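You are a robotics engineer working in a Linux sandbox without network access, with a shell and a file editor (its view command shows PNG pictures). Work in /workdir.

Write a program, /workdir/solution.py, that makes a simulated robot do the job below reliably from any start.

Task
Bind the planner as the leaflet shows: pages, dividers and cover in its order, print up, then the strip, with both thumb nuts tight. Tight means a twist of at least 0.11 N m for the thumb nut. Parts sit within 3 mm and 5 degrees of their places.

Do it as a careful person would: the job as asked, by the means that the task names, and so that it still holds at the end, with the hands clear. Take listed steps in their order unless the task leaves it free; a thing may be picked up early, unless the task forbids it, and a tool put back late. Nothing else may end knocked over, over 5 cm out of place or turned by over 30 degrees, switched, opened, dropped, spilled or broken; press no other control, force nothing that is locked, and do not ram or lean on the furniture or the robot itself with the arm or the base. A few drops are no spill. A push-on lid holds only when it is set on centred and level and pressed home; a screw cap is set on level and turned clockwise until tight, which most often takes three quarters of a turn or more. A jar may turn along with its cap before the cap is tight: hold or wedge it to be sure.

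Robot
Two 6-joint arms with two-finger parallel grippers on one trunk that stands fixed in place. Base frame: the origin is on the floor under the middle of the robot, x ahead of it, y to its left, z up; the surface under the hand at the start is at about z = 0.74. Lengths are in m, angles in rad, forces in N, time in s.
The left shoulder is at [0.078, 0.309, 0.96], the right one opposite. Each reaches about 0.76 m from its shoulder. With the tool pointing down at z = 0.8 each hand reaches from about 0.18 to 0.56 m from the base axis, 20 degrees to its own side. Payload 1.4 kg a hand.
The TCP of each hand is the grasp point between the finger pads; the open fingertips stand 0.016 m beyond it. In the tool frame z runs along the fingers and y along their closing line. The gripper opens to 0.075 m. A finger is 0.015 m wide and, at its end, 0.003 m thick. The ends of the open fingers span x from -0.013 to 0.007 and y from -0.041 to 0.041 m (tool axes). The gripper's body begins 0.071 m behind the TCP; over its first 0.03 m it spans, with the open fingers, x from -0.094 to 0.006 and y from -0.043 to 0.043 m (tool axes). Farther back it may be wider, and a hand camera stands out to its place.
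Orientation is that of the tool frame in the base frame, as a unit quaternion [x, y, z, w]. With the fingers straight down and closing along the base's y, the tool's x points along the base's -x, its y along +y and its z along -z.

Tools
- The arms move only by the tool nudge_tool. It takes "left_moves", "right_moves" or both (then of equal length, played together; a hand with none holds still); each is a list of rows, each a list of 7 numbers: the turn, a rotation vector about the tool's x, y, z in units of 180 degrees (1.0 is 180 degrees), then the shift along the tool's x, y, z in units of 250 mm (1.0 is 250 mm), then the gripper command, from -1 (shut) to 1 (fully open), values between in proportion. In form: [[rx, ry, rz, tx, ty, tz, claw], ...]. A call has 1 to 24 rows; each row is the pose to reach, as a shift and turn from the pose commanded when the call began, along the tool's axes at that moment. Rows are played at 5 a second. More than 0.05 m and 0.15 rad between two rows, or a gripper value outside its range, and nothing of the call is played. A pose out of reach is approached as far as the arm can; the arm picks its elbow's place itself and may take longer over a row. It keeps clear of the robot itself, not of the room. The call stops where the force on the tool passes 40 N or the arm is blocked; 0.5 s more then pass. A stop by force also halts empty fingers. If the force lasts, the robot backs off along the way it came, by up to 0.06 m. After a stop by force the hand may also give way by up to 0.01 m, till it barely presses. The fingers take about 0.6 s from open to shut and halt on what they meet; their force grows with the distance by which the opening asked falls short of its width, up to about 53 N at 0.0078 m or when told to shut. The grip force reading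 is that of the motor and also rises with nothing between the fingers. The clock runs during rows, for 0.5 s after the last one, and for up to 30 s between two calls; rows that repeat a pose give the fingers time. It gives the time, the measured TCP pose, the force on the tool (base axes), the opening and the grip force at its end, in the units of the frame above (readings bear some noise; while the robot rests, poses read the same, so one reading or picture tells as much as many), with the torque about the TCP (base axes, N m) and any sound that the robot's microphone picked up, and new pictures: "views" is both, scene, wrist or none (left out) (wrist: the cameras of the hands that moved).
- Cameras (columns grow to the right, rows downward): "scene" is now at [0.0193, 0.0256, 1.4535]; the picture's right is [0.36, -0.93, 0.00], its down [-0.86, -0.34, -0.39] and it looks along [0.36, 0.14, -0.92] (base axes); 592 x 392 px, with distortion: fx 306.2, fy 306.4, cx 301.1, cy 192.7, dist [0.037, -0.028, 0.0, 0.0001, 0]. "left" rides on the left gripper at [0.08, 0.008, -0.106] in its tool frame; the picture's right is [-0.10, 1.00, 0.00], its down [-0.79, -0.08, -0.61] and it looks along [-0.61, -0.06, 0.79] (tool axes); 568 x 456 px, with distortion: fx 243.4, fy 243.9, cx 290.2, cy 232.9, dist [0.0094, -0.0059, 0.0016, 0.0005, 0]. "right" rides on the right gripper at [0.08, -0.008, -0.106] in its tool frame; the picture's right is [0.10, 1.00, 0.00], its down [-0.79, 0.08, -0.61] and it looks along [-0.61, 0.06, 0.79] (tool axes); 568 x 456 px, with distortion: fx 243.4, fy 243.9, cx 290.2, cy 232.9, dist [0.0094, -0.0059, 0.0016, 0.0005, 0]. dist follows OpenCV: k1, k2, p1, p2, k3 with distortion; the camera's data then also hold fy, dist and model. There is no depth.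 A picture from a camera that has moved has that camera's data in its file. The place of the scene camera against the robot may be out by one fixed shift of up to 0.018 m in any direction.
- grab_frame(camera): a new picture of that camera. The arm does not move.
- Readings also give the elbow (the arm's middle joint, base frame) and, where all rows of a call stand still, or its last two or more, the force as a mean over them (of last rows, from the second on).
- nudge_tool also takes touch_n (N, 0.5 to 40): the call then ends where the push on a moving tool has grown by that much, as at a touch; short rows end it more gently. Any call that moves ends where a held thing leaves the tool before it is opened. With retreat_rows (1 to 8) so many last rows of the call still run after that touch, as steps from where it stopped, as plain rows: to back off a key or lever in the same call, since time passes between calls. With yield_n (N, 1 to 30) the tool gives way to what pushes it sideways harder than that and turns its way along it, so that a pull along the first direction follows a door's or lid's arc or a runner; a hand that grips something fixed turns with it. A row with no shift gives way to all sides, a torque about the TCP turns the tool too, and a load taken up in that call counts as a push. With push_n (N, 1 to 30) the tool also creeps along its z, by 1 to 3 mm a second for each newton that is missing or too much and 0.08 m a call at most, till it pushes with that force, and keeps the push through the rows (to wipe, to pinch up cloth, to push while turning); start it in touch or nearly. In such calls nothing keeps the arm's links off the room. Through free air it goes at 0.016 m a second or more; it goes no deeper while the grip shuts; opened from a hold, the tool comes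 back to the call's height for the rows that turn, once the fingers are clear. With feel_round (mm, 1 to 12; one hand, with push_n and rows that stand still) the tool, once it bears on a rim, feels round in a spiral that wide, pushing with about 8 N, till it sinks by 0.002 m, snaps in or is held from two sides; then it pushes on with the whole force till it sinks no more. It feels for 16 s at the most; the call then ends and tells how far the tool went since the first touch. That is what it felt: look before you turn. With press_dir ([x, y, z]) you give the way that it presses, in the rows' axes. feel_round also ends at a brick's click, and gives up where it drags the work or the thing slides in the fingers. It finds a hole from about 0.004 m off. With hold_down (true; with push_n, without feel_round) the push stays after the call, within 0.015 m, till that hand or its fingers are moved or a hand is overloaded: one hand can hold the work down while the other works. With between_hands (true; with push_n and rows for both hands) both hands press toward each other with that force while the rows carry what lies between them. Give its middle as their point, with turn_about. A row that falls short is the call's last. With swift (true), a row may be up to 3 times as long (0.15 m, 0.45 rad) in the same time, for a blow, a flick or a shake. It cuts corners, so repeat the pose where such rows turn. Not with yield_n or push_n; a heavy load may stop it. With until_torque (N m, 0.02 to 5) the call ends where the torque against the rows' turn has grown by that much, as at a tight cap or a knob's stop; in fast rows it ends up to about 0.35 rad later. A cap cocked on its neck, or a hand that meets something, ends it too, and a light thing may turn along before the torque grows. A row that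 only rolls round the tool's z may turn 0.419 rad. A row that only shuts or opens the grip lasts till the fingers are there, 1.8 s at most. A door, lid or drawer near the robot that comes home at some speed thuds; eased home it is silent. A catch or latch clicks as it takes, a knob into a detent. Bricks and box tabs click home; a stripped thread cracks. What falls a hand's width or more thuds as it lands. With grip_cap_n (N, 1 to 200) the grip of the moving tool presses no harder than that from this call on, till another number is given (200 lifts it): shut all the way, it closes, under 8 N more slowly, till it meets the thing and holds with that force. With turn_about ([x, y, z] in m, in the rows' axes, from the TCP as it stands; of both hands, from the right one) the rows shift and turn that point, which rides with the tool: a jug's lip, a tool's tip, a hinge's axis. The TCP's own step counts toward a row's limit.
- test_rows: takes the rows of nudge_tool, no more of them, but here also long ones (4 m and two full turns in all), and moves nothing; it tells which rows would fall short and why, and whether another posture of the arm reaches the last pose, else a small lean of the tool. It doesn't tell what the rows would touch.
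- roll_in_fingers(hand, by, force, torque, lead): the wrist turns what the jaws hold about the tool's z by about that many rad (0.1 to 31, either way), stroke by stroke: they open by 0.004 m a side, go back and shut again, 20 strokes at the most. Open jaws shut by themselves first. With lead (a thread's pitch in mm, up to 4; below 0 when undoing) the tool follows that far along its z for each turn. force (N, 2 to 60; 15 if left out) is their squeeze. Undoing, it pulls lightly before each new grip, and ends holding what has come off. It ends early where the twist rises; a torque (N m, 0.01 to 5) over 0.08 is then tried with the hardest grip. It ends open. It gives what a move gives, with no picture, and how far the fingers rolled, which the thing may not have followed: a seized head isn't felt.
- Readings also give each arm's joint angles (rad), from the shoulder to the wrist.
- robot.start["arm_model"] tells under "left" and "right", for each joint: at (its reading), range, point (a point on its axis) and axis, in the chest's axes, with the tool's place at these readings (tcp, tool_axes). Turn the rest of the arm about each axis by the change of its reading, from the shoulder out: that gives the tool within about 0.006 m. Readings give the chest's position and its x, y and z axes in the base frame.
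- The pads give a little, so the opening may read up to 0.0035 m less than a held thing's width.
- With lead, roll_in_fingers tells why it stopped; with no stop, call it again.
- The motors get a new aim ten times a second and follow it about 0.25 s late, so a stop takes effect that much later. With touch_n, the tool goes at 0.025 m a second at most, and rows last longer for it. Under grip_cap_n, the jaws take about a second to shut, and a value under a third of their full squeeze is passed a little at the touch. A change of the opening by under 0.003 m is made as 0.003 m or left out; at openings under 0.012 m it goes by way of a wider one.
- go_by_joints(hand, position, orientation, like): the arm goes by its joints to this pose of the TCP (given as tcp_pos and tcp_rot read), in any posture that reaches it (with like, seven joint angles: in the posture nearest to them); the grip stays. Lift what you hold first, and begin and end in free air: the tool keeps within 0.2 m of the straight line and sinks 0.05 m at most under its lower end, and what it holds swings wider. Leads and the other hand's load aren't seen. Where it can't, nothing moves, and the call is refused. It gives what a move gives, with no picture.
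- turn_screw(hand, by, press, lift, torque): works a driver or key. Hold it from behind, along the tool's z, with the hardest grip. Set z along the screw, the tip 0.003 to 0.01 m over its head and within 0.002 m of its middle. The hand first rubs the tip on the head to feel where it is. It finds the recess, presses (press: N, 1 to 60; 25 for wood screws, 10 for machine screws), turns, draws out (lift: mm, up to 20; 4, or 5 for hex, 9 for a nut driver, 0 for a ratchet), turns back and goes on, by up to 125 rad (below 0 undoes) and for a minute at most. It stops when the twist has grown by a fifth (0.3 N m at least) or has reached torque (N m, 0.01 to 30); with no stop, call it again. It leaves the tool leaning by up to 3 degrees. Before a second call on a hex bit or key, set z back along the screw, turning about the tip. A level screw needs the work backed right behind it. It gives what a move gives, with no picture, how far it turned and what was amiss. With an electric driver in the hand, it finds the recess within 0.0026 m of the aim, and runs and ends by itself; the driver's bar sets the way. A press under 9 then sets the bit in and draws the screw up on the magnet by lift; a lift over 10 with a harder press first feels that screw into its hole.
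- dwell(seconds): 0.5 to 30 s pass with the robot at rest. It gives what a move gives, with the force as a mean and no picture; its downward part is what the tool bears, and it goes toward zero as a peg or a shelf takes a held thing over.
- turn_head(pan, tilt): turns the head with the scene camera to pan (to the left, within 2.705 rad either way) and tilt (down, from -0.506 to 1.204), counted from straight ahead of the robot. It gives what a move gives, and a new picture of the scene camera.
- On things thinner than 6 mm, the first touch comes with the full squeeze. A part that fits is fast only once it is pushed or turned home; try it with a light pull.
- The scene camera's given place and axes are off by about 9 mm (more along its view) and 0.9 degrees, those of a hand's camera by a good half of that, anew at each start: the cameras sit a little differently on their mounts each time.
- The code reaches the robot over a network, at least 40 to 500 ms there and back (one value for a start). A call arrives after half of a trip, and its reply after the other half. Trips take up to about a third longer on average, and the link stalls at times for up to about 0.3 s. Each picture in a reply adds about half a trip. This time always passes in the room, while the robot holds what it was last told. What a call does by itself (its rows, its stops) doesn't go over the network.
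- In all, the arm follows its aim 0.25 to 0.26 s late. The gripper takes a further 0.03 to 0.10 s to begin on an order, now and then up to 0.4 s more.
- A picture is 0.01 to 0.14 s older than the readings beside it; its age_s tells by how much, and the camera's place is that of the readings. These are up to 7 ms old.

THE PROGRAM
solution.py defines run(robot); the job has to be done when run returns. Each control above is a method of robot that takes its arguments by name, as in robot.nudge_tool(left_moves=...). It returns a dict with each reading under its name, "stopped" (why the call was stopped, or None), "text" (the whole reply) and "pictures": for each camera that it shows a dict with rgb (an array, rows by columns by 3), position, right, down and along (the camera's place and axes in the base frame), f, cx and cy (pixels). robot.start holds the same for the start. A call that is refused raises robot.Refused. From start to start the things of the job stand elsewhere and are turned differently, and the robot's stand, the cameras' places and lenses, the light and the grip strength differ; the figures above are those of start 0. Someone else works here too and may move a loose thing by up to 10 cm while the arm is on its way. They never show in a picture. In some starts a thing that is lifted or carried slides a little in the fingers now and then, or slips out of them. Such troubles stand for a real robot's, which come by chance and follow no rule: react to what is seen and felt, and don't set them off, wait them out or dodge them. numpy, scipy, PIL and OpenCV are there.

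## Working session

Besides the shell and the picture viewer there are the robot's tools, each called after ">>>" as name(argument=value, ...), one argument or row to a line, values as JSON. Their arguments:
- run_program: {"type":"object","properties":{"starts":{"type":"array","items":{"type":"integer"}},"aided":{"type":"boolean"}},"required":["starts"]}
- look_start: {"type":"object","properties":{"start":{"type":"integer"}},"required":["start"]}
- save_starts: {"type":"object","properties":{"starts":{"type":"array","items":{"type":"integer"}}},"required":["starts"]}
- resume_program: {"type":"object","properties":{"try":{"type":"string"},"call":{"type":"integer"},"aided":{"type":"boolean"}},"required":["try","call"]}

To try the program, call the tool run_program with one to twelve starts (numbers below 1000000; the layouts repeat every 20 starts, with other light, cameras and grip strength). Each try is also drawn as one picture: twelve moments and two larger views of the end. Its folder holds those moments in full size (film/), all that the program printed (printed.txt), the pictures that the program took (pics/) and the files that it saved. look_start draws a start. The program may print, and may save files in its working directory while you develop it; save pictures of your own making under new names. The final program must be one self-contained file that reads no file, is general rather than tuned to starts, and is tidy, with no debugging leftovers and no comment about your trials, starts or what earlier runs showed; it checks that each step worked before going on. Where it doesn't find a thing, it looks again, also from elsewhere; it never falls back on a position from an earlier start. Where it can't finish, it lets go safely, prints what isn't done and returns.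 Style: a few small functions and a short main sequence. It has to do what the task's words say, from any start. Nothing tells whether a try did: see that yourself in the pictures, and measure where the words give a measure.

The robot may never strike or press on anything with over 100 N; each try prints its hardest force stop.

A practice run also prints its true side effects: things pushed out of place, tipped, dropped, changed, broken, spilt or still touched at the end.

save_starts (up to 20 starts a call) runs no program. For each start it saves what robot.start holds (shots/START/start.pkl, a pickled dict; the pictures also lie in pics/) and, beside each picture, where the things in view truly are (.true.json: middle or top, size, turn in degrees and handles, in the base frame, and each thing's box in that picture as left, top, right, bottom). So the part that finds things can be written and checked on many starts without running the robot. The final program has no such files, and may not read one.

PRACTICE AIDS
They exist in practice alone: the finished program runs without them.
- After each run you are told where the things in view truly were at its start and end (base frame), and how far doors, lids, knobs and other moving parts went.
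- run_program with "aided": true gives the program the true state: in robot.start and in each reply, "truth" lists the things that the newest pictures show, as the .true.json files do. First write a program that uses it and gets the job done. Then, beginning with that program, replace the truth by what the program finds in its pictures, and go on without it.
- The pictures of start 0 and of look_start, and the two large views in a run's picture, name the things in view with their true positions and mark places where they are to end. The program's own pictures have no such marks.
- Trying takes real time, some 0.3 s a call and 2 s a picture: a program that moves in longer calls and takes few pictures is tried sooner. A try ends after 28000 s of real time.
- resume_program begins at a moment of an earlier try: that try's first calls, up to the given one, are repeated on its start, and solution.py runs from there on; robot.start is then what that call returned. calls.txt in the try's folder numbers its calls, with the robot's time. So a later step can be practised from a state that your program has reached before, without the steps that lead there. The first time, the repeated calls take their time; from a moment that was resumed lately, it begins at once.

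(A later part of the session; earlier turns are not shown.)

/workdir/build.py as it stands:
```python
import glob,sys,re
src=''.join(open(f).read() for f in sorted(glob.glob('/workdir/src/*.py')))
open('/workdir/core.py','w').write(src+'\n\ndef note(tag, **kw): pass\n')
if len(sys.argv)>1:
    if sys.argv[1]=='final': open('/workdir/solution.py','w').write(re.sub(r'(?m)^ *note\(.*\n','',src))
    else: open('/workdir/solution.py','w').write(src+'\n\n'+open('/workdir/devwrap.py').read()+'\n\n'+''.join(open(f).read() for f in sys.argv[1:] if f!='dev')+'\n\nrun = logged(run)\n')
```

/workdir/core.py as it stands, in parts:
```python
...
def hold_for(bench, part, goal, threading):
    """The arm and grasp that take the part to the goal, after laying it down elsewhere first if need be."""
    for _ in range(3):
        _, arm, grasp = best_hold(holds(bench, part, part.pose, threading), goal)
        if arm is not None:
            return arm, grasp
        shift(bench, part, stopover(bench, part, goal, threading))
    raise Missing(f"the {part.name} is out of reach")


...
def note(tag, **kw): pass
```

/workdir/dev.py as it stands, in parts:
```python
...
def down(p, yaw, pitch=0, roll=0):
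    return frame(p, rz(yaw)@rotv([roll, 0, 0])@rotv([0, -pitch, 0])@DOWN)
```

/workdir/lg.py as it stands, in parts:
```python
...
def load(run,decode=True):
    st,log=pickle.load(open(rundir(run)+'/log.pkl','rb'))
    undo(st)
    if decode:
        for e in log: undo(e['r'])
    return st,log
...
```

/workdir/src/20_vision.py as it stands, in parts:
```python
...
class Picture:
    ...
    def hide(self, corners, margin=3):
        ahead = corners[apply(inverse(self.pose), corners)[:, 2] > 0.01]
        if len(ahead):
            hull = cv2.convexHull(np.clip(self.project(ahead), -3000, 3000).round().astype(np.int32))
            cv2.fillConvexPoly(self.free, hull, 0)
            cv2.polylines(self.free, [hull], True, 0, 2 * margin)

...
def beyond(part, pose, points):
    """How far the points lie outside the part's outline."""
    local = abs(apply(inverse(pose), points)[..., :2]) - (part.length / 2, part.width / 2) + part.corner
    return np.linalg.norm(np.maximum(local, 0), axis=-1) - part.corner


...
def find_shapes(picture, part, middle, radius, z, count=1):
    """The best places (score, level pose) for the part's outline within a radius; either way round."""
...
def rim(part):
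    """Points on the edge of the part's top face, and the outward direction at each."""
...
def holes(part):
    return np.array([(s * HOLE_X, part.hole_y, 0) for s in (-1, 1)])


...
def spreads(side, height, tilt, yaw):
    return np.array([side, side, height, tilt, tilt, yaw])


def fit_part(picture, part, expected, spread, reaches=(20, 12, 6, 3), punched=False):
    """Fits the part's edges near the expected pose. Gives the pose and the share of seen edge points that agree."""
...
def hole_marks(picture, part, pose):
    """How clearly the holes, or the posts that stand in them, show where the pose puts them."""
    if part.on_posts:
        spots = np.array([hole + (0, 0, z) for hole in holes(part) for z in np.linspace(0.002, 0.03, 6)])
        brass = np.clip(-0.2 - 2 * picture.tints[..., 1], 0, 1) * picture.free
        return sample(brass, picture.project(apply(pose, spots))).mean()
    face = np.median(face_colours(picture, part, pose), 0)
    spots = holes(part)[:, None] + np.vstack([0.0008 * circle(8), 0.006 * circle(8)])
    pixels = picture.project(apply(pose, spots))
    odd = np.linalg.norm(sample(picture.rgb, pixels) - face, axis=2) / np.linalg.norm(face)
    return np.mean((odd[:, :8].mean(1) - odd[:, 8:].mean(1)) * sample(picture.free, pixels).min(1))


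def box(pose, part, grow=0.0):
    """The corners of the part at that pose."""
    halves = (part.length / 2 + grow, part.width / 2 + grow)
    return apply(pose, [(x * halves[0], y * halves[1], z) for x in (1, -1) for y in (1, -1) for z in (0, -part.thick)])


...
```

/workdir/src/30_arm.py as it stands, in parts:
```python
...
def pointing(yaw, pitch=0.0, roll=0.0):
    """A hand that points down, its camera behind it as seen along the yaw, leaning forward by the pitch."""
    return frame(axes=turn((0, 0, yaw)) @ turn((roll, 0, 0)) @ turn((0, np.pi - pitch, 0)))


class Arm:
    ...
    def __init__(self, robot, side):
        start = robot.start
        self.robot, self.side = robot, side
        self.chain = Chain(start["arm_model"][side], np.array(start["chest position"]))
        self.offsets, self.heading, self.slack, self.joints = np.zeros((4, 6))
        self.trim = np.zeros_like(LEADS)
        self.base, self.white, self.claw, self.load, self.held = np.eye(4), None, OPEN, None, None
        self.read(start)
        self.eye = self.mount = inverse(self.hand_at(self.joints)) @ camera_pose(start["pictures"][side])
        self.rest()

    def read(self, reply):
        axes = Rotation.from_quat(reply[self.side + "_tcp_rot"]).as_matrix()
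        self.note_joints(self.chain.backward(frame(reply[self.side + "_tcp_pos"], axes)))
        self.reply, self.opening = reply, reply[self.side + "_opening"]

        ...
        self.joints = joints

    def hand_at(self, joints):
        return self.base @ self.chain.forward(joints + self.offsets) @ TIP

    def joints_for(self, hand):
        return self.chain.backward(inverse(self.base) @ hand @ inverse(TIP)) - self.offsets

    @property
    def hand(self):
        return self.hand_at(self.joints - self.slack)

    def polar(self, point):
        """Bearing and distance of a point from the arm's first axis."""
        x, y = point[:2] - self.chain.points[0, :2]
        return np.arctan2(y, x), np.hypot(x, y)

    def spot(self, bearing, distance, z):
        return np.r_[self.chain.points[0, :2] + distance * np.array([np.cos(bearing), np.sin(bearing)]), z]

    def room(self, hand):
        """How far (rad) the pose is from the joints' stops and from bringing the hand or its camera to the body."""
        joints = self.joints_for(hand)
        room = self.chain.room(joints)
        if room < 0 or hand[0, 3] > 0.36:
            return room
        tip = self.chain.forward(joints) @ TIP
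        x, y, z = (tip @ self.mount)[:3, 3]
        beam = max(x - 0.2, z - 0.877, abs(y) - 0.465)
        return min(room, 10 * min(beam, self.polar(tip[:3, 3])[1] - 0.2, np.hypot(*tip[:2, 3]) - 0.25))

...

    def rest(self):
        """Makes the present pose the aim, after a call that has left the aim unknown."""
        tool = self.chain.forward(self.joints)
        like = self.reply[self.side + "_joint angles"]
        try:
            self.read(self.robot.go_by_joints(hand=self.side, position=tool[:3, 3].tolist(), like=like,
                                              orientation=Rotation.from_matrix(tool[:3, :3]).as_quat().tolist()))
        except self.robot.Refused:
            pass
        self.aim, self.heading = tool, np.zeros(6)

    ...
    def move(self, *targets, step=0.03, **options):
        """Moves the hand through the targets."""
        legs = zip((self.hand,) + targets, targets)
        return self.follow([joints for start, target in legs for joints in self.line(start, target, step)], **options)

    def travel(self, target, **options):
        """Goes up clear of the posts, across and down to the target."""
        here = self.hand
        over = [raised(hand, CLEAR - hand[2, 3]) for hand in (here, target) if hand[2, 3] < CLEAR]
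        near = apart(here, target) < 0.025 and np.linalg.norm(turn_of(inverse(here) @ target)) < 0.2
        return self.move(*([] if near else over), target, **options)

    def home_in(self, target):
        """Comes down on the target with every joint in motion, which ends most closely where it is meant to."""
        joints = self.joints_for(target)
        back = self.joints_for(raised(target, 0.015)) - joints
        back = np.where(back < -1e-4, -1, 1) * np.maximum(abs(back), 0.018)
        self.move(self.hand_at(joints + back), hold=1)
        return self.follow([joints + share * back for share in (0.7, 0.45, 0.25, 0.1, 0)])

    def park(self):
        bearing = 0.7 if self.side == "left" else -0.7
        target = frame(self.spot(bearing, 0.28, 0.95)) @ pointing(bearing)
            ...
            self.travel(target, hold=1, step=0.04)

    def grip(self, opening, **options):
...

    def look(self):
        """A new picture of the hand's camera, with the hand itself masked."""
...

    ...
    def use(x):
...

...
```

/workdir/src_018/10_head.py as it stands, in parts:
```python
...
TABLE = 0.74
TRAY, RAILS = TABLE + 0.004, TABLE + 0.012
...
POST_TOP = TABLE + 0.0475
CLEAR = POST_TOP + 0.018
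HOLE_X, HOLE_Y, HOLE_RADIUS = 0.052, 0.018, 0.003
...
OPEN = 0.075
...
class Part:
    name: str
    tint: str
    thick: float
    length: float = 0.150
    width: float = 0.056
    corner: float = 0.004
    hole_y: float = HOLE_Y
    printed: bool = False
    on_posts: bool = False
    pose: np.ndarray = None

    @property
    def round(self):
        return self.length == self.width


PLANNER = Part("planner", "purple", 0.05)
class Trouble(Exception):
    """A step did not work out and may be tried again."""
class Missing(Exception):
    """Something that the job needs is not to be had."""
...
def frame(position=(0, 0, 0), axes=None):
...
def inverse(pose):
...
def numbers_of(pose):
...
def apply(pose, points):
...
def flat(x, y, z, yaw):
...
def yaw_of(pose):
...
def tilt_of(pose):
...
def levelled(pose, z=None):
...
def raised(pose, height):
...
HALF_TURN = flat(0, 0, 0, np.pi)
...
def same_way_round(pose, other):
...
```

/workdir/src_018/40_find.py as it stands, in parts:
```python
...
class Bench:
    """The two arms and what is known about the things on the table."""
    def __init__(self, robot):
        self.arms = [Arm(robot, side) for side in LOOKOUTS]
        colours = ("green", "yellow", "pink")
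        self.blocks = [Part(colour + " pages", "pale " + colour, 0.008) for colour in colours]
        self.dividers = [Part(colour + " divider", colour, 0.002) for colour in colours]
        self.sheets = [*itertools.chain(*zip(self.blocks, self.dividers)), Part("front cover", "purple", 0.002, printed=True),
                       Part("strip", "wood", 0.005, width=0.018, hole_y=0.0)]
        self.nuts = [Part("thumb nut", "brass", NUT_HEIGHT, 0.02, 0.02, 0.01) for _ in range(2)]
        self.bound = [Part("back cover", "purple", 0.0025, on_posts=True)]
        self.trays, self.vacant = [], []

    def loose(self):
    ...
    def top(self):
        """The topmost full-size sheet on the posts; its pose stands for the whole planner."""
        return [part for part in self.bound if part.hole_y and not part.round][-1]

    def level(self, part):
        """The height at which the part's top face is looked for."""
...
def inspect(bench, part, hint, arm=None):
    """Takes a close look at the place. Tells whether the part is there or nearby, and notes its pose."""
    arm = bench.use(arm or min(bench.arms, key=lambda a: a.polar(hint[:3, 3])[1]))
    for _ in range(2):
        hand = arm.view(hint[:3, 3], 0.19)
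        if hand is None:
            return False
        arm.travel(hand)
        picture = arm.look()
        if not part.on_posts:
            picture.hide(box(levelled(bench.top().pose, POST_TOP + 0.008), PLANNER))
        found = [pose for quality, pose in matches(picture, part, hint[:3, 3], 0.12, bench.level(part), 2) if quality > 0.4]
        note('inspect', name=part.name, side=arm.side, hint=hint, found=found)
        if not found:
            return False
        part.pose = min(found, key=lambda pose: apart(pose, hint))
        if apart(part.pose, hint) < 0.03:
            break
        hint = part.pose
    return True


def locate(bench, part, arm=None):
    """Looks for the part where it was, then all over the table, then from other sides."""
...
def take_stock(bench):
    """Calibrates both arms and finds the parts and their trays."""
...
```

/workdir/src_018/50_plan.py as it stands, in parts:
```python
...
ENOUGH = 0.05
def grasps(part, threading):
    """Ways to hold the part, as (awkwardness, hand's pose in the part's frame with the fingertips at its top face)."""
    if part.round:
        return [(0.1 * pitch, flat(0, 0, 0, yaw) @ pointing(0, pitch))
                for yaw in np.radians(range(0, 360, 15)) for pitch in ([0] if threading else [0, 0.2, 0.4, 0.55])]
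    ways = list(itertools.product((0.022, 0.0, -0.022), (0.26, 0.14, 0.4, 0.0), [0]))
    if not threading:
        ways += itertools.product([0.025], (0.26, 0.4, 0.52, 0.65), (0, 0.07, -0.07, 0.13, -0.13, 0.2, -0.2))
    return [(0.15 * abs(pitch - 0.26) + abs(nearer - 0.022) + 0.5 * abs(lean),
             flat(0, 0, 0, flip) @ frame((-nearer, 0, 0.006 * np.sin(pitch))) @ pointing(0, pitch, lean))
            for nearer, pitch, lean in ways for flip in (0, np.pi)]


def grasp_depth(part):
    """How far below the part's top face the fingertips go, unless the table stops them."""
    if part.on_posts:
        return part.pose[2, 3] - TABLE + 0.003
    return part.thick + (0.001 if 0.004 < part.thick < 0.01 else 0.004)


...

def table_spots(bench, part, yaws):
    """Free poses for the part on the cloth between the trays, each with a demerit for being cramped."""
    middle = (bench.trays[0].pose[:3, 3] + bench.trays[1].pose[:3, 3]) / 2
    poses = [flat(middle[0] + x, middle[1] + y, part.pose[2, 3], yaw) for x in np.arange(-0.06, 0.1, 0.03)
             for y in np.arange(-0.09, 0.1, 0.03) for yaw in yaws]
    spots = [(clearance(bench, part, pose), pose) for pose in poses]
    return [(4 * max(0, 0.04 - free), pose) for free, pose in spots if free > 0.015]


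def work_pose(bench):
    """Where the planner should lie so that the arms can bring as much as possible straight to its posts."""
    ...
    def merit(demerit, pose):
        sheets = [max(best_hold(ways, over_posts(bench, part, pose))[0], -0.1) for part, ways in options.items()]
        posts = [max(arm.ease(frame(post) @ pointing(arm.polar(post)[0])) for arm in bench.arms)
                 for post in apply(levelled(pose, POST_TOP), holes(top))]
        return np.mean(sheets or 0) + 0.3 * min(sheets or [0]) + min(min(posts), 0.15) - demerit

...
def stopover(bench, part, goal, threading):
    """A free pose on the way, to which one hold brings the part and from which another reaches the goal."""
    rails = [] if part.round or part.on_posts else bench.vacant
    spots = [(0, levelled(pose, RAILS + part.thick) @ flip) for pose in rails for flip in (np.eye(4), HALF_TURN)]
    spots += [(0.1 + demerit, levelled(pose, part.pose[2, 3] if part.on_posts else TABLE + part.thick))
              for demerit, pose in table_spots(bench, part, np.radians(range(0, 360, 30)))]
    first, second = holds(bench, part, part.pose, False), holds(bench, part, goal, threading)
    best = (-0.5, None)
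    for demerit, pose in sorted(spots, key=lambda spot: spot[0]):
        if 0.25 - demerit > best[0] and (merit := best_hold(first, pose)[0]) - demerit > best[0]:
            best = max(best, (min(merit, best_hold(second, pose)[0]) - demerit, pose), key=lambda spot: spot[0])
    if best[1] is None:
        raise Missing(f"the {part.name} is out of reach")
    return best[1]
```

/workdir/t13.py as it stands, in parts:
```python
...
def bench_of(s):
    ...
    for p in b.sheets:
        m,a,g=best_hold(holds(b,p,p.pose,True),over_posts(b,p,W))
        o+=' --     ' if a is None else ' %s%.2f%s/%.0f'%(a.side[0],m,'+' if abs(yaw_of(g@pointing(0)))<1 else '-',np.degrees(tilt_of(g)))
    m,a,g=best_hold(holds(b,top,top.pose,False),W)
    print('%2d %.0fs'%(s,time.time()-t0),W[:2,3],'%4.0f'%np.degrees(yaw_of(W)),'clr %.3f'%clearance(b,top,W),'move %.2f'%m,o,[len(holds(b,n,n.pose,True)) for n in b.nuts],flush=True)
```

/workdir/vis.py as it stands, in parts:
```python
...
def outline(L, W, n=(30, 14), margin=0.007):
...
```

View /workdir/runs/018_start7/film.png

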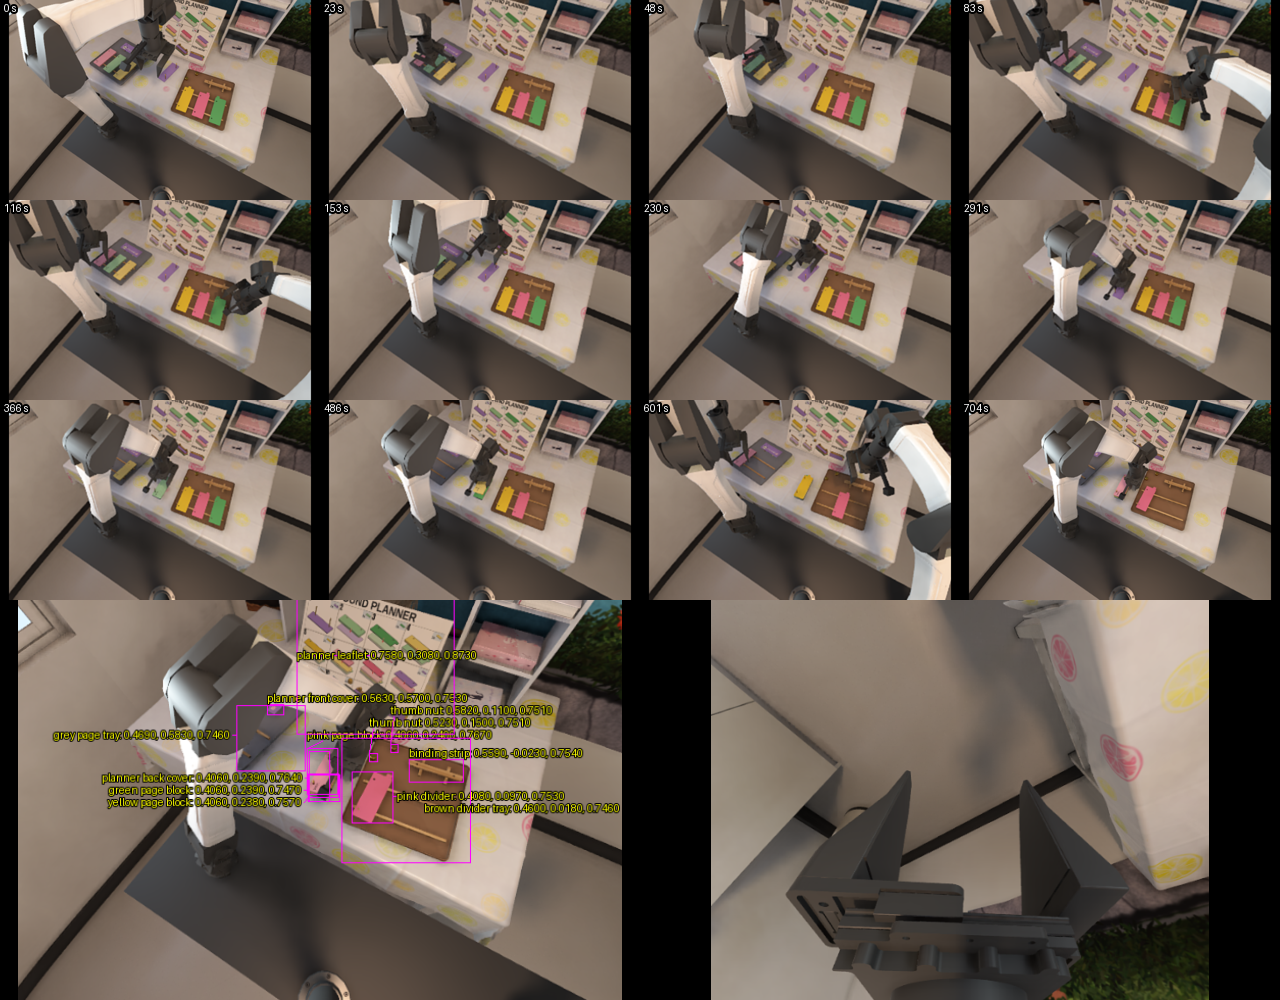

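```bash
cd /workdir; python3 - <<'E'
p='src/10_head.py'; s=open(p).read()
s=s.replace('''    hole_y: float = HOLE_Y
    printed''','''    hole_y: float = HOLE_Y
    post: float = 0.0
    printed''')
open(p,'w').write(s)

p='src/20_vision.py'; s=open(p).read()
s=s.replace('''    """How far the points lie outside the part's outline."""''','''    """How far the points lie outside the part's outline; below zero inside it."""''')
s=s.replace('''    return np.linalg.norm(np.maximum(local, 0), axis=-1) - part.corner''','''    return np.linalg.norm(np.maximum(local, 0), axis=-1) + np.minimum(local.max(-1), 0) - part.corner''')
s=s.replace('''    return np.array([(s * HOLE_X, part.hole_y, 0) for s in (-1, 1)])''','''    return np.zeros((1, 3)) if part.round else np.array([(s * HOLE_X, part.hole_y, 0) for s in (-1, 1)])''')
open(p,'w').write(s)

p='src/30_arm.py'; s=open(p).read()
s=s.replace('''    def rest(self):''','''    def placing(self, part, pose, grasp):
        """The hand's pose that puts the part there with that grasp; a round part is turned to suit the arm."""
        if part.round:
            pose = flat(*pose[:3, 3], self.polar(pose[:3, 3])[0] - yaw_of(grasp @ pointing(0)))
        return pose @ grasp

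    def rest(self):''')
s=s.replace('''self.base, self.white, self.claw, self.load, self.held = np.eye(4), None, OPEN, None, None''','''self.base, self.white, self.claw, self.load, self.grasp = np.eye(4), None, OPEN, None, None''')
s=s.replace('''    def polar(self, point):''','''    @property
    def carried(self):
        return self.hand @ inverse(self.grasp)

    def polar(self, point):''')
open(p,'w').write(s)

p='src/40_find.py'; s=open(p).read()
s=s.replace('''NUT_HEIGHT, 0.02, 0.02, 0.01) for _ in range(2)]''','''NUT_HEIGHT, 0.02, 0.02, 0.01, 0.0, post) for post in (-HOLE_X, HOLE_X)]''')
s=s.replace('''        """The topmost full-size sheet on the posts; its pose stands for the whole planner."""
        return [part for part in self.bound if part.hole_y and not part.round][-1]
''','''        """The topmost sheet on the posts; its pose stands for the whole planner."""
        return self.bound[-1]

    def planner(self):
        """The planner with all that is on it, as a block that reaches up to the posts' tips."""
        top = self.top()
        PLANNER.pose = levelled(top.pose @ frame((0, top.hole_y - HOLE_Y, 0)), POST_TOP + 0.008)
        return PLANNER
''')
s=s.replace('''        if part.on_posts:
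            return TABLE + sum''','''        if part in self.bound:
            return TABLE + sum''')
s=s.replace('''        if not part.on_posts:
            picture.hide(box(levelled(bench.top().pose, POST_TOP + 0.008), PLANNER))
''','''        if part.width < 0.03 and not part.on_posts:
            picture.hide(box(bench.planner().pose, PLANNER))
''')
open(p,'w').write(s)

p='src/50_plan.py'; s=open(p).read()
a=s.index('def grasp_depth'); b=s.index('def table_spots')
s=s[:a]+'''def grasp_depth(bench, part):
    """How far below the part's top face the fingertips go, unless the table stops them."""
    if part.on_posts:
        return bench.level(part) - TABLE + 0.003
    return part.thick + (0.001 if 0.004 < part.thick < 0.01 else 0.004)


def obstacles(bench, part):
    return [other for other in bench.loose() if other is not part] + ([] if part.on_posts else [bench.planner()])


def crowding(bench, part, hand):
    """A demerit for open fingers that would come down on a tray's rim or on something beside a nut."""
    if not part.round:
        return 0
    tips = [(x, s * y, 0) for x in np.linspace(-0.014, 0.006, 5) for y in (0.015, 0.019, 0.023) for s in (1, -1)]
    points = apply(hand, tips)
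    gaps = [abs(beyond(tray, tray.pose, points) + 0.003) - 0.003 for tray in bench.trays]
    gaps += [beyond(other, other.pose, points) for other in obstacles(bench, part)]
    return 30 * np.clip(0.008 - np.min(gaps, 0), 0, 0.012).mean()


def holds(bench, part, pose, threading):
    """The arms and grasps that can take the part from that pose, as (ease, awkwardness, arm, grasp)."""
    low = raised(pose, -grasp_depth(bench, part))
    options = [(arm.ease(low @ grasp), cost, arm, grasp) for cost, grasp in grasps(part, threading) for arm in bench.arms]
    options = [(ease, cost + crowding(bench, part, low @ grasp), arm, grasp)
               for ease, cost, arm, grasp in options if ease > ENOUGH]
    return sorted(options, key=lambda option: option[1] - option[0])


def best_hold(part, options, goal):
    """Of the holds, the best (merit, arm, grasp) that also reaches the goal; the merit is -1 if there is none."""
    best = (-1, None, None)
    for ease, cost, arm, grasp in options:
        if ease - cost > best[0]:
            ease = min(ease, arm.ease(arm.placing(part, goal, grasp)))
            if ease > ENOUGH and ease - cost > best[0]:
                best = (ease - cost, arm, grasp)
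    return best


def over_posts(bench, part, planner=None):
    """The part's pose with its holes on the posts and its underside at their tips."""
    top = bench.top()
    return (top.pose if planner is None else planner) @ frame(
        (part.post, top.hole_y - part.hole_y, POST_TOP - bench.level(top) + part.thick))


def clearance(bench, part, pose):
    """How far the part at that pose would be from the trays and from everything else."""
    points = apply(pose, rim(part)[0][::4])
    return min(beyond(other, other.pose, points).min() for other in bench.trays + obstacles(bench, part))


'''+s[b:]
s=s.replace("best_hold(ways, over_posts(bench, part, pose))","best_hold(part, ways, over_posts(bench, part, pose))")
s=s.replace("best_hold(first, pose)","best_hold(part, first, pose)").replace("best_hold(second, pose)","best_hold(part, second, pose)")
s=s.replace('''for x in np.arange(-0.06, 0.1, 0.03)
             for y in np.arange(-0.09, 0.1, 0.03) for yaw in yaws]''','''for x in np.arange(-0.09, 0.1, 0.03)
             for y in np.arange(-0.12, 0.13, 0.03) for yaw in ([0] if part.round else yaws)]''')
open(p,'w').write(s)
E
cat > src/60_handle.py <<'E'


# ---------------------------------------------------------------- handling

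def sight(picture, part, radius=0.0):
    """Measures the resting part afresh."""
    pose = part.pose
    if radius and not tilt_of(pose):
        pose = same_way_round(find_shapes(picture, part, pose[:2, 3], radius, pose[2, 3])[0][1], pose)
    spread = spreads(0.01, 0.0005, 0.001, 0.001) if part.round else spreads(0.01, 0.004, 0.01, 0.05)
    pose, share = fit_part(picture, part, pose, spread, reaches=(12, 6, 3), punched=not (part.on_posts or part.round))
    note('sight', name=part.name, share=share, pose=pose, was=part.pose, tilt=tilt_of(pose))
    if share < 0.55:
        raise Trouble(f"could not make out the {part.name}")
    part.pose = pose if tilt_of(pose) > 0.05 else flat(*pose[:3, 3], yaw_of(part.pose if part.round else pose))


def holds_load(arm):
    return arm.load is not None and abs(arm.opening - arm.load.width) < 0.0045


def check_hold(arm):
    if not holds_load(arm):
        raise Trouble(f"lost hold of the {arm.load.name}")


def reach_around(bench, arm, part, grasp):
    """Lowers the open fingers on both sides of the part till they are deep enough or stand on the table."""
    depth = grasp_depth(bench, part)
    for enough in (depth - 0.0025, 0.7 * part.thick - 0.0008, 0.7 * part.thick - 0.0008):
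        arm.move(raised(part.pose @ grasp, -depth), step=0.008, learn=0)
        if part.round:
            part.pose = raised(part.pose, arm.hand[2, 3] - (part.pose @ grasp)[2, 3] + part.thick)
        sight(arm.look(), part)
        miss = apply(inverse(part.pose), arm.hand[:3, 3]) - grasp[:3, 3]
        note('grasp', name=part.name, miss=miss, depth=depth)
        if abs(miss[:2]).max() > (0.002 if part.round else 0.004):
            arm.move(raised(part.pose @ grasp, 0.008))
        elif -miss[2] > min(enough, 0.012):
            return
    raise Trouble(f"could not get the fingers round the {part.name}")


def pick_up(bench, arm, part, grasp):
    """Takes hold of the part, looking again at each stage of the way down."""
    bench.use(arm).claw = min(OPEN, part.width + (0.011 if part.round else 0.02))
    for height, radius in ((0.045, 0.03), (0.008, 0)):
        if arm.room(raised(part.pose @ grasp, height)) < 0 or not arm.travel(raised(part.pose @ grasp, height)):
            raise Trouble(f"could not reach the {part.name}")
        sight(arm.look(), part, radius)
    reach_around(bench, arm, part, grasp)
    arm.grip(0.0, grip_cap_n=10)
    note('gripped', name=part.name, opening=arm.opening)
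    held = inverse(arm.hand) @ part.pose
    held[1, 3] = 0
    arm.load, arm.grasp = part, inverse(held)
    check_hold(arm)


def holding(arm, pose):
    """The hand's pose that brings its load to that pose."""
    return arm.placing(arm.load, pose, arm.grasp)


def carry(arm, pose):
    reached = arm.travel(holding(arm, pose), step=0.025)
    check_hold(arm)
    if not reached:
        raise Trouble(f"was stopped while carrying the {arm.load.name}")


def measure_load(arm):
    """Measures how the part sits in the hand. Gives the picture, with the part masked."""
    part, picture = arm.load, arm.look()
    check_hold(arm)
    spread = spreads(0.004, 0.0003, 0.001, 0.001) if part.round else spreads(0.004, 0.004, 0.08, 0.04)
    pose, share = fit_part(picture, part, arm.carried, spread, reaches=(16, 10, 6, 3),
                           punched=not (part.on_posts or part.round))
    note('load', name=part.name, share=share, slip=numbers_of(inverse(arm.carried) @ pose))
    if share < 0.55:
        raise Trouble(f"could not make out the {part.name} in the hand")
    arm.grasp = inverse(pose) @ arm.hand
    picture.hide(box(pose, part), 2)
    return picture


def rise(arm):
    arm.move(raised(arm.hand, max(0.01, CLEAR + 0.005 - arm.hand[2, 3])), step=0.012)


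def let_go(arm):
    """Opens the hand a little and draws it straight up."""
    arm.grip(min(OPEN, arm.opening + 0.013), grip_cap_n=200)
    arm.load = None
    rise(arm)


def set_down(arm, pose):
    """Lays the held part down at that pose."""
    carry(arm, raised(pose, 0.012))
    arm.move(holding(arm, raised(pose, -0.003)), step=0.005, learn=0)
    arm.load.pose = pose
    let_go(arm)


def shift(bench, part, goal):
    """Moves the part to the goal with one hold."""
    _, arm, grasp = best_hold(part, holds(bench, part, part.pose, False), goal)
    if arm is None:
        raise Trouble(f"found no way to move the {part.name}")
    pick_up(bench, arm, part, grasp)
    set_down(arm, goal)
    locate(bench, part, arm)


def hold_for(bench, part, goal, threading):
    """The arm and grasp that take the part to the goal, after laying it down elsewhere first if need be."""
    for _ in range(3):
        _, arm, grasp = best_hold(part, holds(bench, part, part.pose, threading), goal)
        if arm is not None and not (threading and awkward(bench, part)):
            return arm, grasp
        shift(bench, part, stopover(bench, part, goal, threading))
    raise Trouble(f"found no way to reach the {part.name}")


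def awkward(bench, part):
    """Whether the part lies against the planner or, being a nut, anywhere but on free cloth."""
    if part.round:
        return clearance(bench, part, part.pose) < 0.01
    return beyond(PLANNER, bench.planner().pose, apply(part.pose, rim(part)[0])).min() < 0


def settle_planner(bench):
    """Moves the planner to where both arms can work on it, unless it lies well."""
    top = bench.top()
    locate(bench, top)
    goal = work_pose(bench)
    note('work', pose=goal, was=top.pose)
    if goal is not top.pose:
        hold_for(bench, top, goal, False)
        shift(bench, top, goal)


# ---------------------------------------------------------------- binding

def measure_planner(bench, arm, part, grasp):
    """Measures the planner with the empty hand, from where it is going to hold the part over the posts."""
    def hover(height):
        return arm.placing(part, raised(over_posts(bench, part), height - part.thick), grasp)

    bench.use(arm).claw = OPEN
    arm.travel(hover(0.04))
    sight(arm.look(), bench.top(), 0.03)
    arm.home_in(hover(0.001))
    sight(arm.look(), bench.top())


def misses_posts(bench, arm, planner):
    """From one picture: how far each hole's lower mouth is from its post's tip, in the planner's axes."""
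    picture, top, part = measure_load(arm), bench.top(), arm.load
    pose, share = fit_part(picture, top, planner, spreads(0.0007, 0.0003, 0.001, 0.002), reaches=(4,))
    note('planner', share=share, moved=numbers_of(inverse(planner) @ pose))
    top.pose = levelled(pose) if share > 0.5 else planner
    misses = apply(inverse(over_posts(bench, part)) @ arm.carried, holes(part)) - holes(part)
    note('misses', misses=misses)
    return misses


def line_up(bench, arm, planner):
    """Brings the held part's holes just over the posts."""
    carry(arm, raised(over_posts(bench, arm.load, planner), 0.018))
    misses_posts(bench, arm, planner)
    for tries in range(7):
        arm.home_in(holding(arm, raised(over_posts(bench, arm.load), 0.002)))
        if np.linalg.norm(misses_posts(bench, arm, planner)[:, :2], axis=1).max() < 0.0007 + 0.0002 * tries:
            return


def thread(bench, arm):
    """Slides the held sheet down the posts and lets go of it just over the others."""
    part, planner = arm.load, bench.top().pose
    for _ in range(3):
        line_up(bench, arm, planner)
        arm.move(raised(arm.hand, -0.009), step=0.005, learn=0)
        if misses_posts(bench, arm, planner)[:, 2].max() < -0.003:
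            break
        arm.move(raised(arm.hand, 0.018), step=0.008, hold=1)
    else:
        raise Trouble(f"could not get the {part.name} on the posts")
    seat = raised(over_posts(bench, part), bench.level(bench.top()) - POST_TOP)
    arm.move(holding(arm, raised(seat, max(-arm.grasp[2, 3] - part.thick + 0.001, 0.002))), step=0.006, learn=0)
    note('low', misses=numbers_of(inverse(seat) @ arm.carried))
    if part.pose[2, 3] - part.thick > RAILS - 0.006:
        bench.vacant.append(part.pose)
    part.pose = seat
    let_go(arm)


def check_seat(arm, part):
    """Sees that the sheet lies flat where it was let go."""
    for _ in range(3):
        pose, share = fit_part(arm.look(), part, part.pose, spreads(0.004, 0.004, 0.03, 0.05), reaches=(10, 6, 3))
        miss = numbers_of(inverse(part.pose) @ pose)
        note('seat', name=part.name, share=share, miss=miss)
        if share > 0.55 and (abs(miss) < spreads(0.005, 0.004, 0.05, 0.05)).all():
            part.pose = levelled(pose)
            return
        arm.move(raised(arm.hand, 0.02))
    raise Trouble(f"could not seat the {part.name}")


def fetch(bench, part):
    """Finds the part and takes it in a way that suits the posts. Gives the arm."""
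    locate(bench, part)
    arm, grasp = hold_for(bench, part, over_posts(bench, part), True)
    measure_planner(bench, arm, part, grasp)
    pick_up(bench, arm, part, grasp)
    return arm


def bind(bench, part):
    """Puts one sheet on the posts."""
    arm = fetch(bench, part)
    thread(bench, arm)
    check_seat(arm, part)
    part.on_posts = True
    bench.bound.append(part)


def recover(bench):
    """After a mishap: lays back what is still held and finds the planner again."""
    for arm in bench.arms:
        if holds_load(arm):
            rise(arm)
            try:
                set_down(arm, arm.load.pose)
            except Trouble as trouble:
                print(trouble)
        if arm.load is not None:
            arm.load.pose = levelled(arm.carried, arm.load.pose[2, 3])
        let_go(arm)
        arm.claw = OPEN
    locate(bench, bench.top())


def insist(bench, step, *parts):
    """Does the step, and starts it afresh if something goes wrong."""
    for _ in range(6):
        try:
            return step(bench, *parts)
        except Trouble as trouble:
            print(trouble)
            note('trouble', name=str(trouble))
            recover(bench)
    raise Missing("a step failed again and again")


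def run(robot):
    bench = Bench(robot)
    take_stock(bench)
    insist(bench, settle_planner)
    for part in bench.sheets:
        note('state', bench=bench)
        insist(bench, bind, part)
    note('state', bench=bench)
    for arm in bench.arms:
        arm.park()
E
python3 build.py dev; sed -i 's/best_hold(holds(b,p,p.pose,True)/best_hold(p,holds(b,p,p.pose,True)/; s/best_hold(holds(b,top/best_hold(top,holds(b,top/' t13.py; python3 -m pyflakes core.py 2>&1 | head; cat > t19.py <<'E'
from t13 import *
for s in range(int(sys.argv[1]),20,2):
    try: b=bench_of(s)
    except KeyError as e: print(s,'missing',e); continue
    t0=time.time(); W=work_pose(b); b.top().pose=W; o='%2d %.0fs W %s %4.0f'%(s,time.time()-t0,W[:2,3],np.degrees(yaw_of(W)))
    for p in b.sheets:
        p.pose=raised(over_posts(b,p),b.level(b.top())-POST_TOP); p.on_posts=True; b.bound.append(p)
    for n in b.nuts:
        t0=time.time(); g=over_posts(b,n)
        try: S=stopover(b,n,g,True)
        except Missing: o+=' | none'; continue
        m,a,gr=best_hold(n,holds(b,n,n.pose,False),S); cr=crowding(b,n,raised(n.pose,-.017)@gr); n.pose=S
        m2,a2,g2=best_hold(n,holds(b,n,n.pose,True),g)
        o+=' | %.0fs %s%.2f p%.2f cr%.2f -> %s clr%.0f %s%.2f'%(time.time()-t0,a.side[0],m,tilt_of(gr),cr,S[:2,3],1e3*clearance(b,n,S),a2.side[0] if a2 else '-',m2)
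        n.on_posts=True
    print(o,flush=True)
E
(python3 t19.py 0 > v/a0.txt & python3 t19.py 1 > v/a1.txt; wait); cat v/a0.txt v/a1.txt
```

```text
python3.13: No module named pyflakes
 0 13s W [0.278 0.123]  -15 | 1s l0.25 p0.00 cr0.00 -> [0.308 0.213] clr57 l0.25 | 1s r0.20 p0.55 cr0.00 -> [0.308 0.213] clr57 l0.25
 2 11s W [0.343 0.072]  -30 | 0s r0.21 p0.40 cr0.00 -> [0.343 0.162] clr40 l0.25 | 0s r0.19 p0.55 cr0.00 -> [0.343 0.162] clr40 l0.25
 4 6s W [0.425 0.269]    0 | none | 0s l0.15 p0.55 cr0.04 -> [0.425 0.359] clr52 l0.25
 6 9s W [0.367 0.162]   15 | 0s l0.10 p0.55 cr0.04 -> [0.397 0.252] clr41 l0.25 | 0s l0.21 p0.40 cr0.00 -> [0.397 0.252] clr41 l0.25
 8 12s W [0.316 0.206] -105 | 0s l0.21 p0.40 cr0.00 -> [0.406 0.146] clr65 l0.25 | 0s l0.19 p0.55 cr0.01 -> [0.406 0.146] clr65 l0.25
10 22s W [0.392 0.31 ]   80 | 2s l0.25 p0.00 cr0.00 -> [0.327 0.402] clr43 l0.25 | 2s l0.24 p0.00 cr0.01 -> [0.327 0.402] clr43 l0.25
12 18s W [0.32  0.299]  -58 | 1s l0.25 p0.00 cr0.00 -> [0.379 0.358] clr44 l0.25 | 1s l0.25 p0.00 cr0.00 -> [0.379 0.358] clr44 l0.25
14 10s W [0.356 0.183] -120 | 0s l0.15 p0.55 cr0.05 -> [0.416 0.123] clr42 l0.25 | 0s l0.21 p0.40 cr0.00 -> [0.416 0.123] clr42 l0.25
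16 9s W [0.359 0.201]   75 | 0s l0.17 p0.55 cr0.02 -> [0.449 0.141] clr65 l0.25 | 0s r0.16 p0.55 cr0.02 -> [0.449 0.141] clr65 l0.25
18 17s W [0.323 0.102]   15 | 0s r0.10 p0.55 cr0.10 -> [0.323 0.192] clr49 l0.25 | 1s r0.21 p0.40 cr0.00 -> [0.323 0.192] clr49 l0.25
 1 12s W [0.38  0.118]   15 | 0s l0.20 p0.55 cr0.00 -> [0.38  0.208] clr49 l0.25 | 1s l0.25 p0.00 cr0.00 -> [0.38  0.208] clr49 l0.25
 3 7s W [0.421 0.068]    0 | 1s l0.23 p0.00 cr0.02 -> [0.421 0.158] clr52 l0.25 | 0s r0.08 p0.55 cr0.06 -> [0.421 0.158] clr52 l0.17
 5 9s W [0.364 0.099]    0 | 0s r0.20 p0.55 cr0.00 -> [0.364 0.189] clr52 l0.25 | 0s l0.19 p0.55 cr0.00 -> [0.364 0.189] clr52 l0.25
 7 8s W [0.377 0.241]    0 | 0s l0.19 p0.40 cr0.02 -> [0.377 0.331] clr52 l0.25 | 0s l0.19 p0.20 cr0.04 -> [0.377 0.331] clr52 l0.25
 9 13s W [0.326 0.085]  -45 | 1s r0.20 p0.40 cr0.00 -> [0.356 0.175] clr47 l0.25 | 1s r0.20 p0.40 cr0.00 -> [0.356 0.175] clr47 l0.25
11 10s W [0.302 0.093]   60 | none | 1s r0.25 p0.00 cr0.00 -> [0.362 0.033] clr44 l0.25
13 10s W [0.324 0.306]   90 | 0s l0.25 p0.00 cr0.00 -> [0.413 0.216] clr41 l0.25 | 0s l0.24 p0.00 cr0.01 -> [0.413 0.216] clr41 l0.25
15 9s W [0.318 0.131]   60 | 0s l0.25 p0.00 cr0.00 -> [0.378 0.071] clr44 l0.25 | 0s r0.23 p0.20 cr0.00 -> [0.378 0.071] clr44 l0.25
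17 19s W [0.298 0.192] -120 | 1s l0.25 p0.00 cr0.00 -> [0.358 0.132] clr44 l0.25 | 1s l0.22 p0.00 cr0.00 -> [0.358 0.132] clr44 l0.25
19 14s W [0.3   0.117]   45 | 0s l0.25 p0.00 cr0.00 -> [0.36  0.057] clr43 r0.17 | 1s r0.23 p0.20 cr0.00 -> [0.36  0.057] clr43 l0.25
```

```bash
cd /workdir; python3 - <<'E'
import lg,numpy as np,re
st,log=lg.load('017_start0',False)
out=[e for e in log if e.get('tag')=='map'][0]['kw']['out']
for o in out:
    if o[0]=='left' and o[2]==.735 and o[1] in(0,.5) and o[3] in (0,.14):
        print(o[:6],None if o[7] is None else np.round(o[7][:3,3],3),re.sub(r'\s+',' ',o[6])[30:200])
E
```

```text
('left', 0, 0.735, 0, 0, np.float64(0.1874999999999999)) [0.169 0.307 0.857] w 18, 19, 20, 21, 22, 23, 24 (row 18: the arm would meet the robot's body; short by 0.006 m and 0.0 rad; no clear posture reaches the last pose from here; it does with th
('left', 0, 0.735, 0, -0.4, np.float64(0.17999999999999988)) [0.17  0.337 0.857] w 19, 20, 21, 22, 23, 24 (row 19: the arm would meet the robot's body; short by 0.007 m and 0.0 rad; no clear posture reaches the last pose from here; it does with the to
('left', 0, 0.735, 0, 0.4, np.float64(0.1874999999999999)) [0.172 0.276 0.857] w 18, 19, 20, 21, 22, 23, 24 (row 18: the arm would meet the robot's body; short by 0.003 m and 0.0 rad; no clear posture reaches the last pose from here; it does with th
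('left', 0, 0.735, 0, -0.9, np.float64(0.14999999999999986)) [0.166 0.366 0.857] w 23, 24 (row 23: the arm would meet the robot's body; short by 0.01 m and 0.0 rad; no clear posture reaches the last pose from here; it does with the tool turned by [0.0
('left', 0, 0.735, 0, 0.9, np.float64(0.16499999999999987)) [0.171 0.242 0.857] w 21, 22, 23, 24 (row 21: the arm would meet the robot's body; short by 0.006 m and 0.0 rad; no clear posture reaches the last pose from here; it does with the tool turne
('left', 0, 0.735, 0.14, 0, np.float64(0.21749999999999992)) [0.182 0.307 0.844] w 14, 15, 16, 17, 18, 19, 20, 21, 22, 23, 24 (row 14: the arm would meet the robot's body; short by 0.006 m and 0.0 rad; no clear posture reaches the last pose from here;
('left', 0, 0.735, 0.14, -0.4, np.float64(0.2099999999999999)) [0.185 0.343 0.844] w 15, 16, 17, 18, 19, 20, 21, 22, 23, 24 (row 15: the arm would meet the robot's body; short by 0.004 m and 0.0 rad; no clear posture reaches the last pose from here; it 
('left', 0, 0.735, 0.14, 0.4, np.float64(0.2099999999999999)) [0.18  0.269 0.844] w 15, 16, 17, 18, 19, 20, 21, 22, 23, 24 (row 15: the arm would meet the robot's body; short by 0.006 m and 0.0 rad; no clear posture reaches the last pose from here; it 
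('left', 0, 0.735, 0.14, -0.9, np.float64(0.17249999999999988)) [0.179 0.379 0.844] w 20, 21, 22, 23, 24 (row 20: the arm would meet the robot's body; short by 0.006 m and 0.0 rad; no clear posture reaches the last pose from here; it does with the tool t
('left', 0, 0.735, 0.14, 0.9, np.float64(0.1874999999999999)) [0.183 0.23  0.844] w 18, 19, 20, 21, 22, 23, 24 (row 18: the arm would meet the robot's body; short by 0.004 m and 0.0 rad; no clear posture reaches the last pose from here; it does with th
('left', 0.5, 0.735, 0, 0, np.float64(0.2024999999999999)) [0.165 0.365 0.857] w 16, 17, 18, 19, 20, 21, 22, 23, 24 (row 16: the arm would meet the robot's body; short by 0.01 m and 0.0 rad; no clear posture reaches the last pose from here; it does 
('left', 0.5, 0.735, 0, -0.4, np.float64(0.2099999999999999)) [0.165 0.4   0.857] w 15, 16, 17, 18, 19, 20, 21, 22, 23, 24 (row 15: the arm would meet the robot's body; short by 0.009 m and 0.0 rad; no clear posture reaches the last pose from here; it 
('left', 0.5, 0.735, 0, 0.4, np.float64(0.1874999999999999)) [0.17  0.332 0.857] w 18, 19, 20, 21, 22, 23, 24 (row 18: the arm would meet the robot's body; short by 0.009 m and 0.0 rad; no clear posture reaches the last pose from here)
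('left', 0.5, 0.735, 0, -0.9, np.float64(0.2024999999999999)) [0.168 0.434 0.857] w 16, 17, 18, 19, 20, 21, 22, 23, 24 (row 16: the arm would meet the robot's body; short by 0.005 m and 0.0 rad; no clear posture reaches the last pose from here; it does
('left', 0.5, 0.735, 0, 0.9, np.float64(0.17999999999999988)) [0.198 0.31  0.857] w 19, 20, 21, 22, 23, 24 (row 19: the arm would meet the robot's body; short by 0.011 m and 0.0 rad; no clear posture reaches the last pose from here)
('left', 0.5, 0.735, 0.14, 0, np.float64(0.23999999999999994)) [0.184 0.375 0.844] w 11, 12, 13, 14, 15, 16, 17, 18, 19, 20, 21, 22, 23, 24 (row 11: the arm would meet the robot's body; short by 0.005 m and 0.0 rad; no clear posture reaches the last pos
('left', 0.5, 0.735, 0.14, -0.4, np.float64(0.24749999999999994)) [0.182 0.416 0.844] w 10, 11, 12, 13, 14, 15, 16, 17, 18, 19, 20, 21, 22, 23, 24 (row 10: the arm would meet the robot's body; short by 0.007 m and 0.0 rad; no clear posture reaches the last
('left', 0.5, 0.735, 0.14, 0.4, np.float64(0.2099999999999999)) [0.18  0.33  0.844] w 15, 16, 17, 18, 19, 20, 21, 22, 23, 24 (row 15: the arm would meet the robot's body; short by 0.007 m and 0.0 rad; no clear posture reaches the last pose from here)
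('left', 0.5, 0.735, 0.14, -0.9, np.float64(0.2024999999999999)) [0.153 0.44  0.844] w 16, 17, 18, 19, 20, 21, 22, 23, 24 (row 16: the arm would meet the robot's body; short by 0.01 m and 0.0 rad; no clear posture reaches the last pose from here; it does 
('left', 0.5, 0.735, 0.14, 0.9, np.float64(0.1874999999999999)) [0.202 0.297 0.844] w 18, 19, 20, 21, 22, 23, 24 (row 18: the arm would meet the robot's body; short by 0.004 m and 0.0 rad; no clear posture reaches the last pose from here)
```

```bash
cd /workdir; python3 - <<'E'
p='src/30_arm.py'; s=open(p).read()
s=s.replace("self.polar(tip[:3, 3])[1] - 0.2,","self.polar(tip[:3, 3])[1] - 0.185,")
open(p,'w').write(s)
p='src/50_plan.py'; s=open(p).read()
s=s.replace('''        return [(0.1 * pitch, flat(0, 0, 0, yaw) @ pointing(0, pitch))
                for yaw in np.radians(range(0, 360, 15)) for pitch in ([0] if threading else [0, 0.2, 0.4, 0.55])]''','''        return [(0.1 * abs(pitch), flat(0, 0, 0.006 * np.sin(abs(pitch)), yaw) @ pointing(0, pitch))
                for yaw in np.radians(range(0, 360, 15)) for pitch in ([0] if threading else [0, -0.15, 0.2, 0.4, 0.55])]''')
s=s.replace('''    rails = [] if part.round or part.on_posts else bench.vacant
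    spots = [(0, levelled(pose, RAILS + part.thick) @ flip) for pose in rails for flip in (np.eye(4), HALF_TURN)]
''','''    if part.round:
        spots = [(0.12, levelled(pose, TRAY + part.thick)) for pose in bench.vacant[:6]]
    else:
        spots = [(0, levelled(pose, RAILS + part.thick) @ flip) for pose in bench.vacant * (not part.on_posts)
                 for flip in (np.eye(4), HALF_TURN)]
''')
open(p,'w').write(s)
p='src/60_handle.py'; s=open(p).read()
s=s.replace('''        if arm is not None and not (threading and awkward(bench, part)):''','''        if arm is not None:''')
a=s.index('def awkward'); b=s.index('def settle_planner')
s=s[:a]+s[b:]
s=s.replace('''    locate(bench, part)
    arm, grasp = hold_for(bench, part, over_posts(bench, part), True)
''','''    locate(bench, part)
    if part.round or beyond(PLANNER, bench.planner().pose, apply(part.pose, rim(part)[0])).min() < 0:
        shift(bench, part, stopover(bench, part, over_posts(bench, part), True))
    arm, grasp = hold_for(bench, part, over_posts(bench, part), True)
''')
open(p,'w').write(s)
s=open('t19.py').read().replace("        p.pose=raised(","        b.vacant.append(p.pose); p.pose=raised(")
s=s.replace("range(int(sys.argv[1]),20,2)","map(int,sys.argv[1:])")
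open('t19.py','w').write(s)
E
python3 build.py dev; (python3 t19.py 4 6 > v/a0.txt & python3 t19.py 11 3 > v/a1.txt; wait); cat v/a0.txt v/a1.txt
```

```text
 4 5s W [0.425 0.269]    0 | 1s r0.20 p0.55 cr0.00 -> [0.458 0.125] clr-62 l0.25 | 0s l0.15 p0.55 cr0.04 -> [0.425 0.359] clr52 l0.25
 6 9s W [0.367 0.162]   15 | 0s l0.10 p0.55 cr0.04 -> [0.397 0.252] clr41 l0.25 | 0s l0.21 p0.40 cr0.00 -> [0.397 0.252] clr41 l0.25
11 12s W [0.302 0.093]   60 | 1s r0.19 p0.00 cr0.00 -> [0.362 0.033] clr44 r0.17 | 1s r0.25 p0.00 cr0.00 -> [0.362 0.033] clr44 l0.25
 3 8s W [0.421 0.068]    0 | 1s l0.23 p0.00 cr0.02 -> [0.421 0.158] clr52 l0.25 | 0s r0.08 p0.55 cr0.06 -> [0.421 0.158] clr52 l0.17
```

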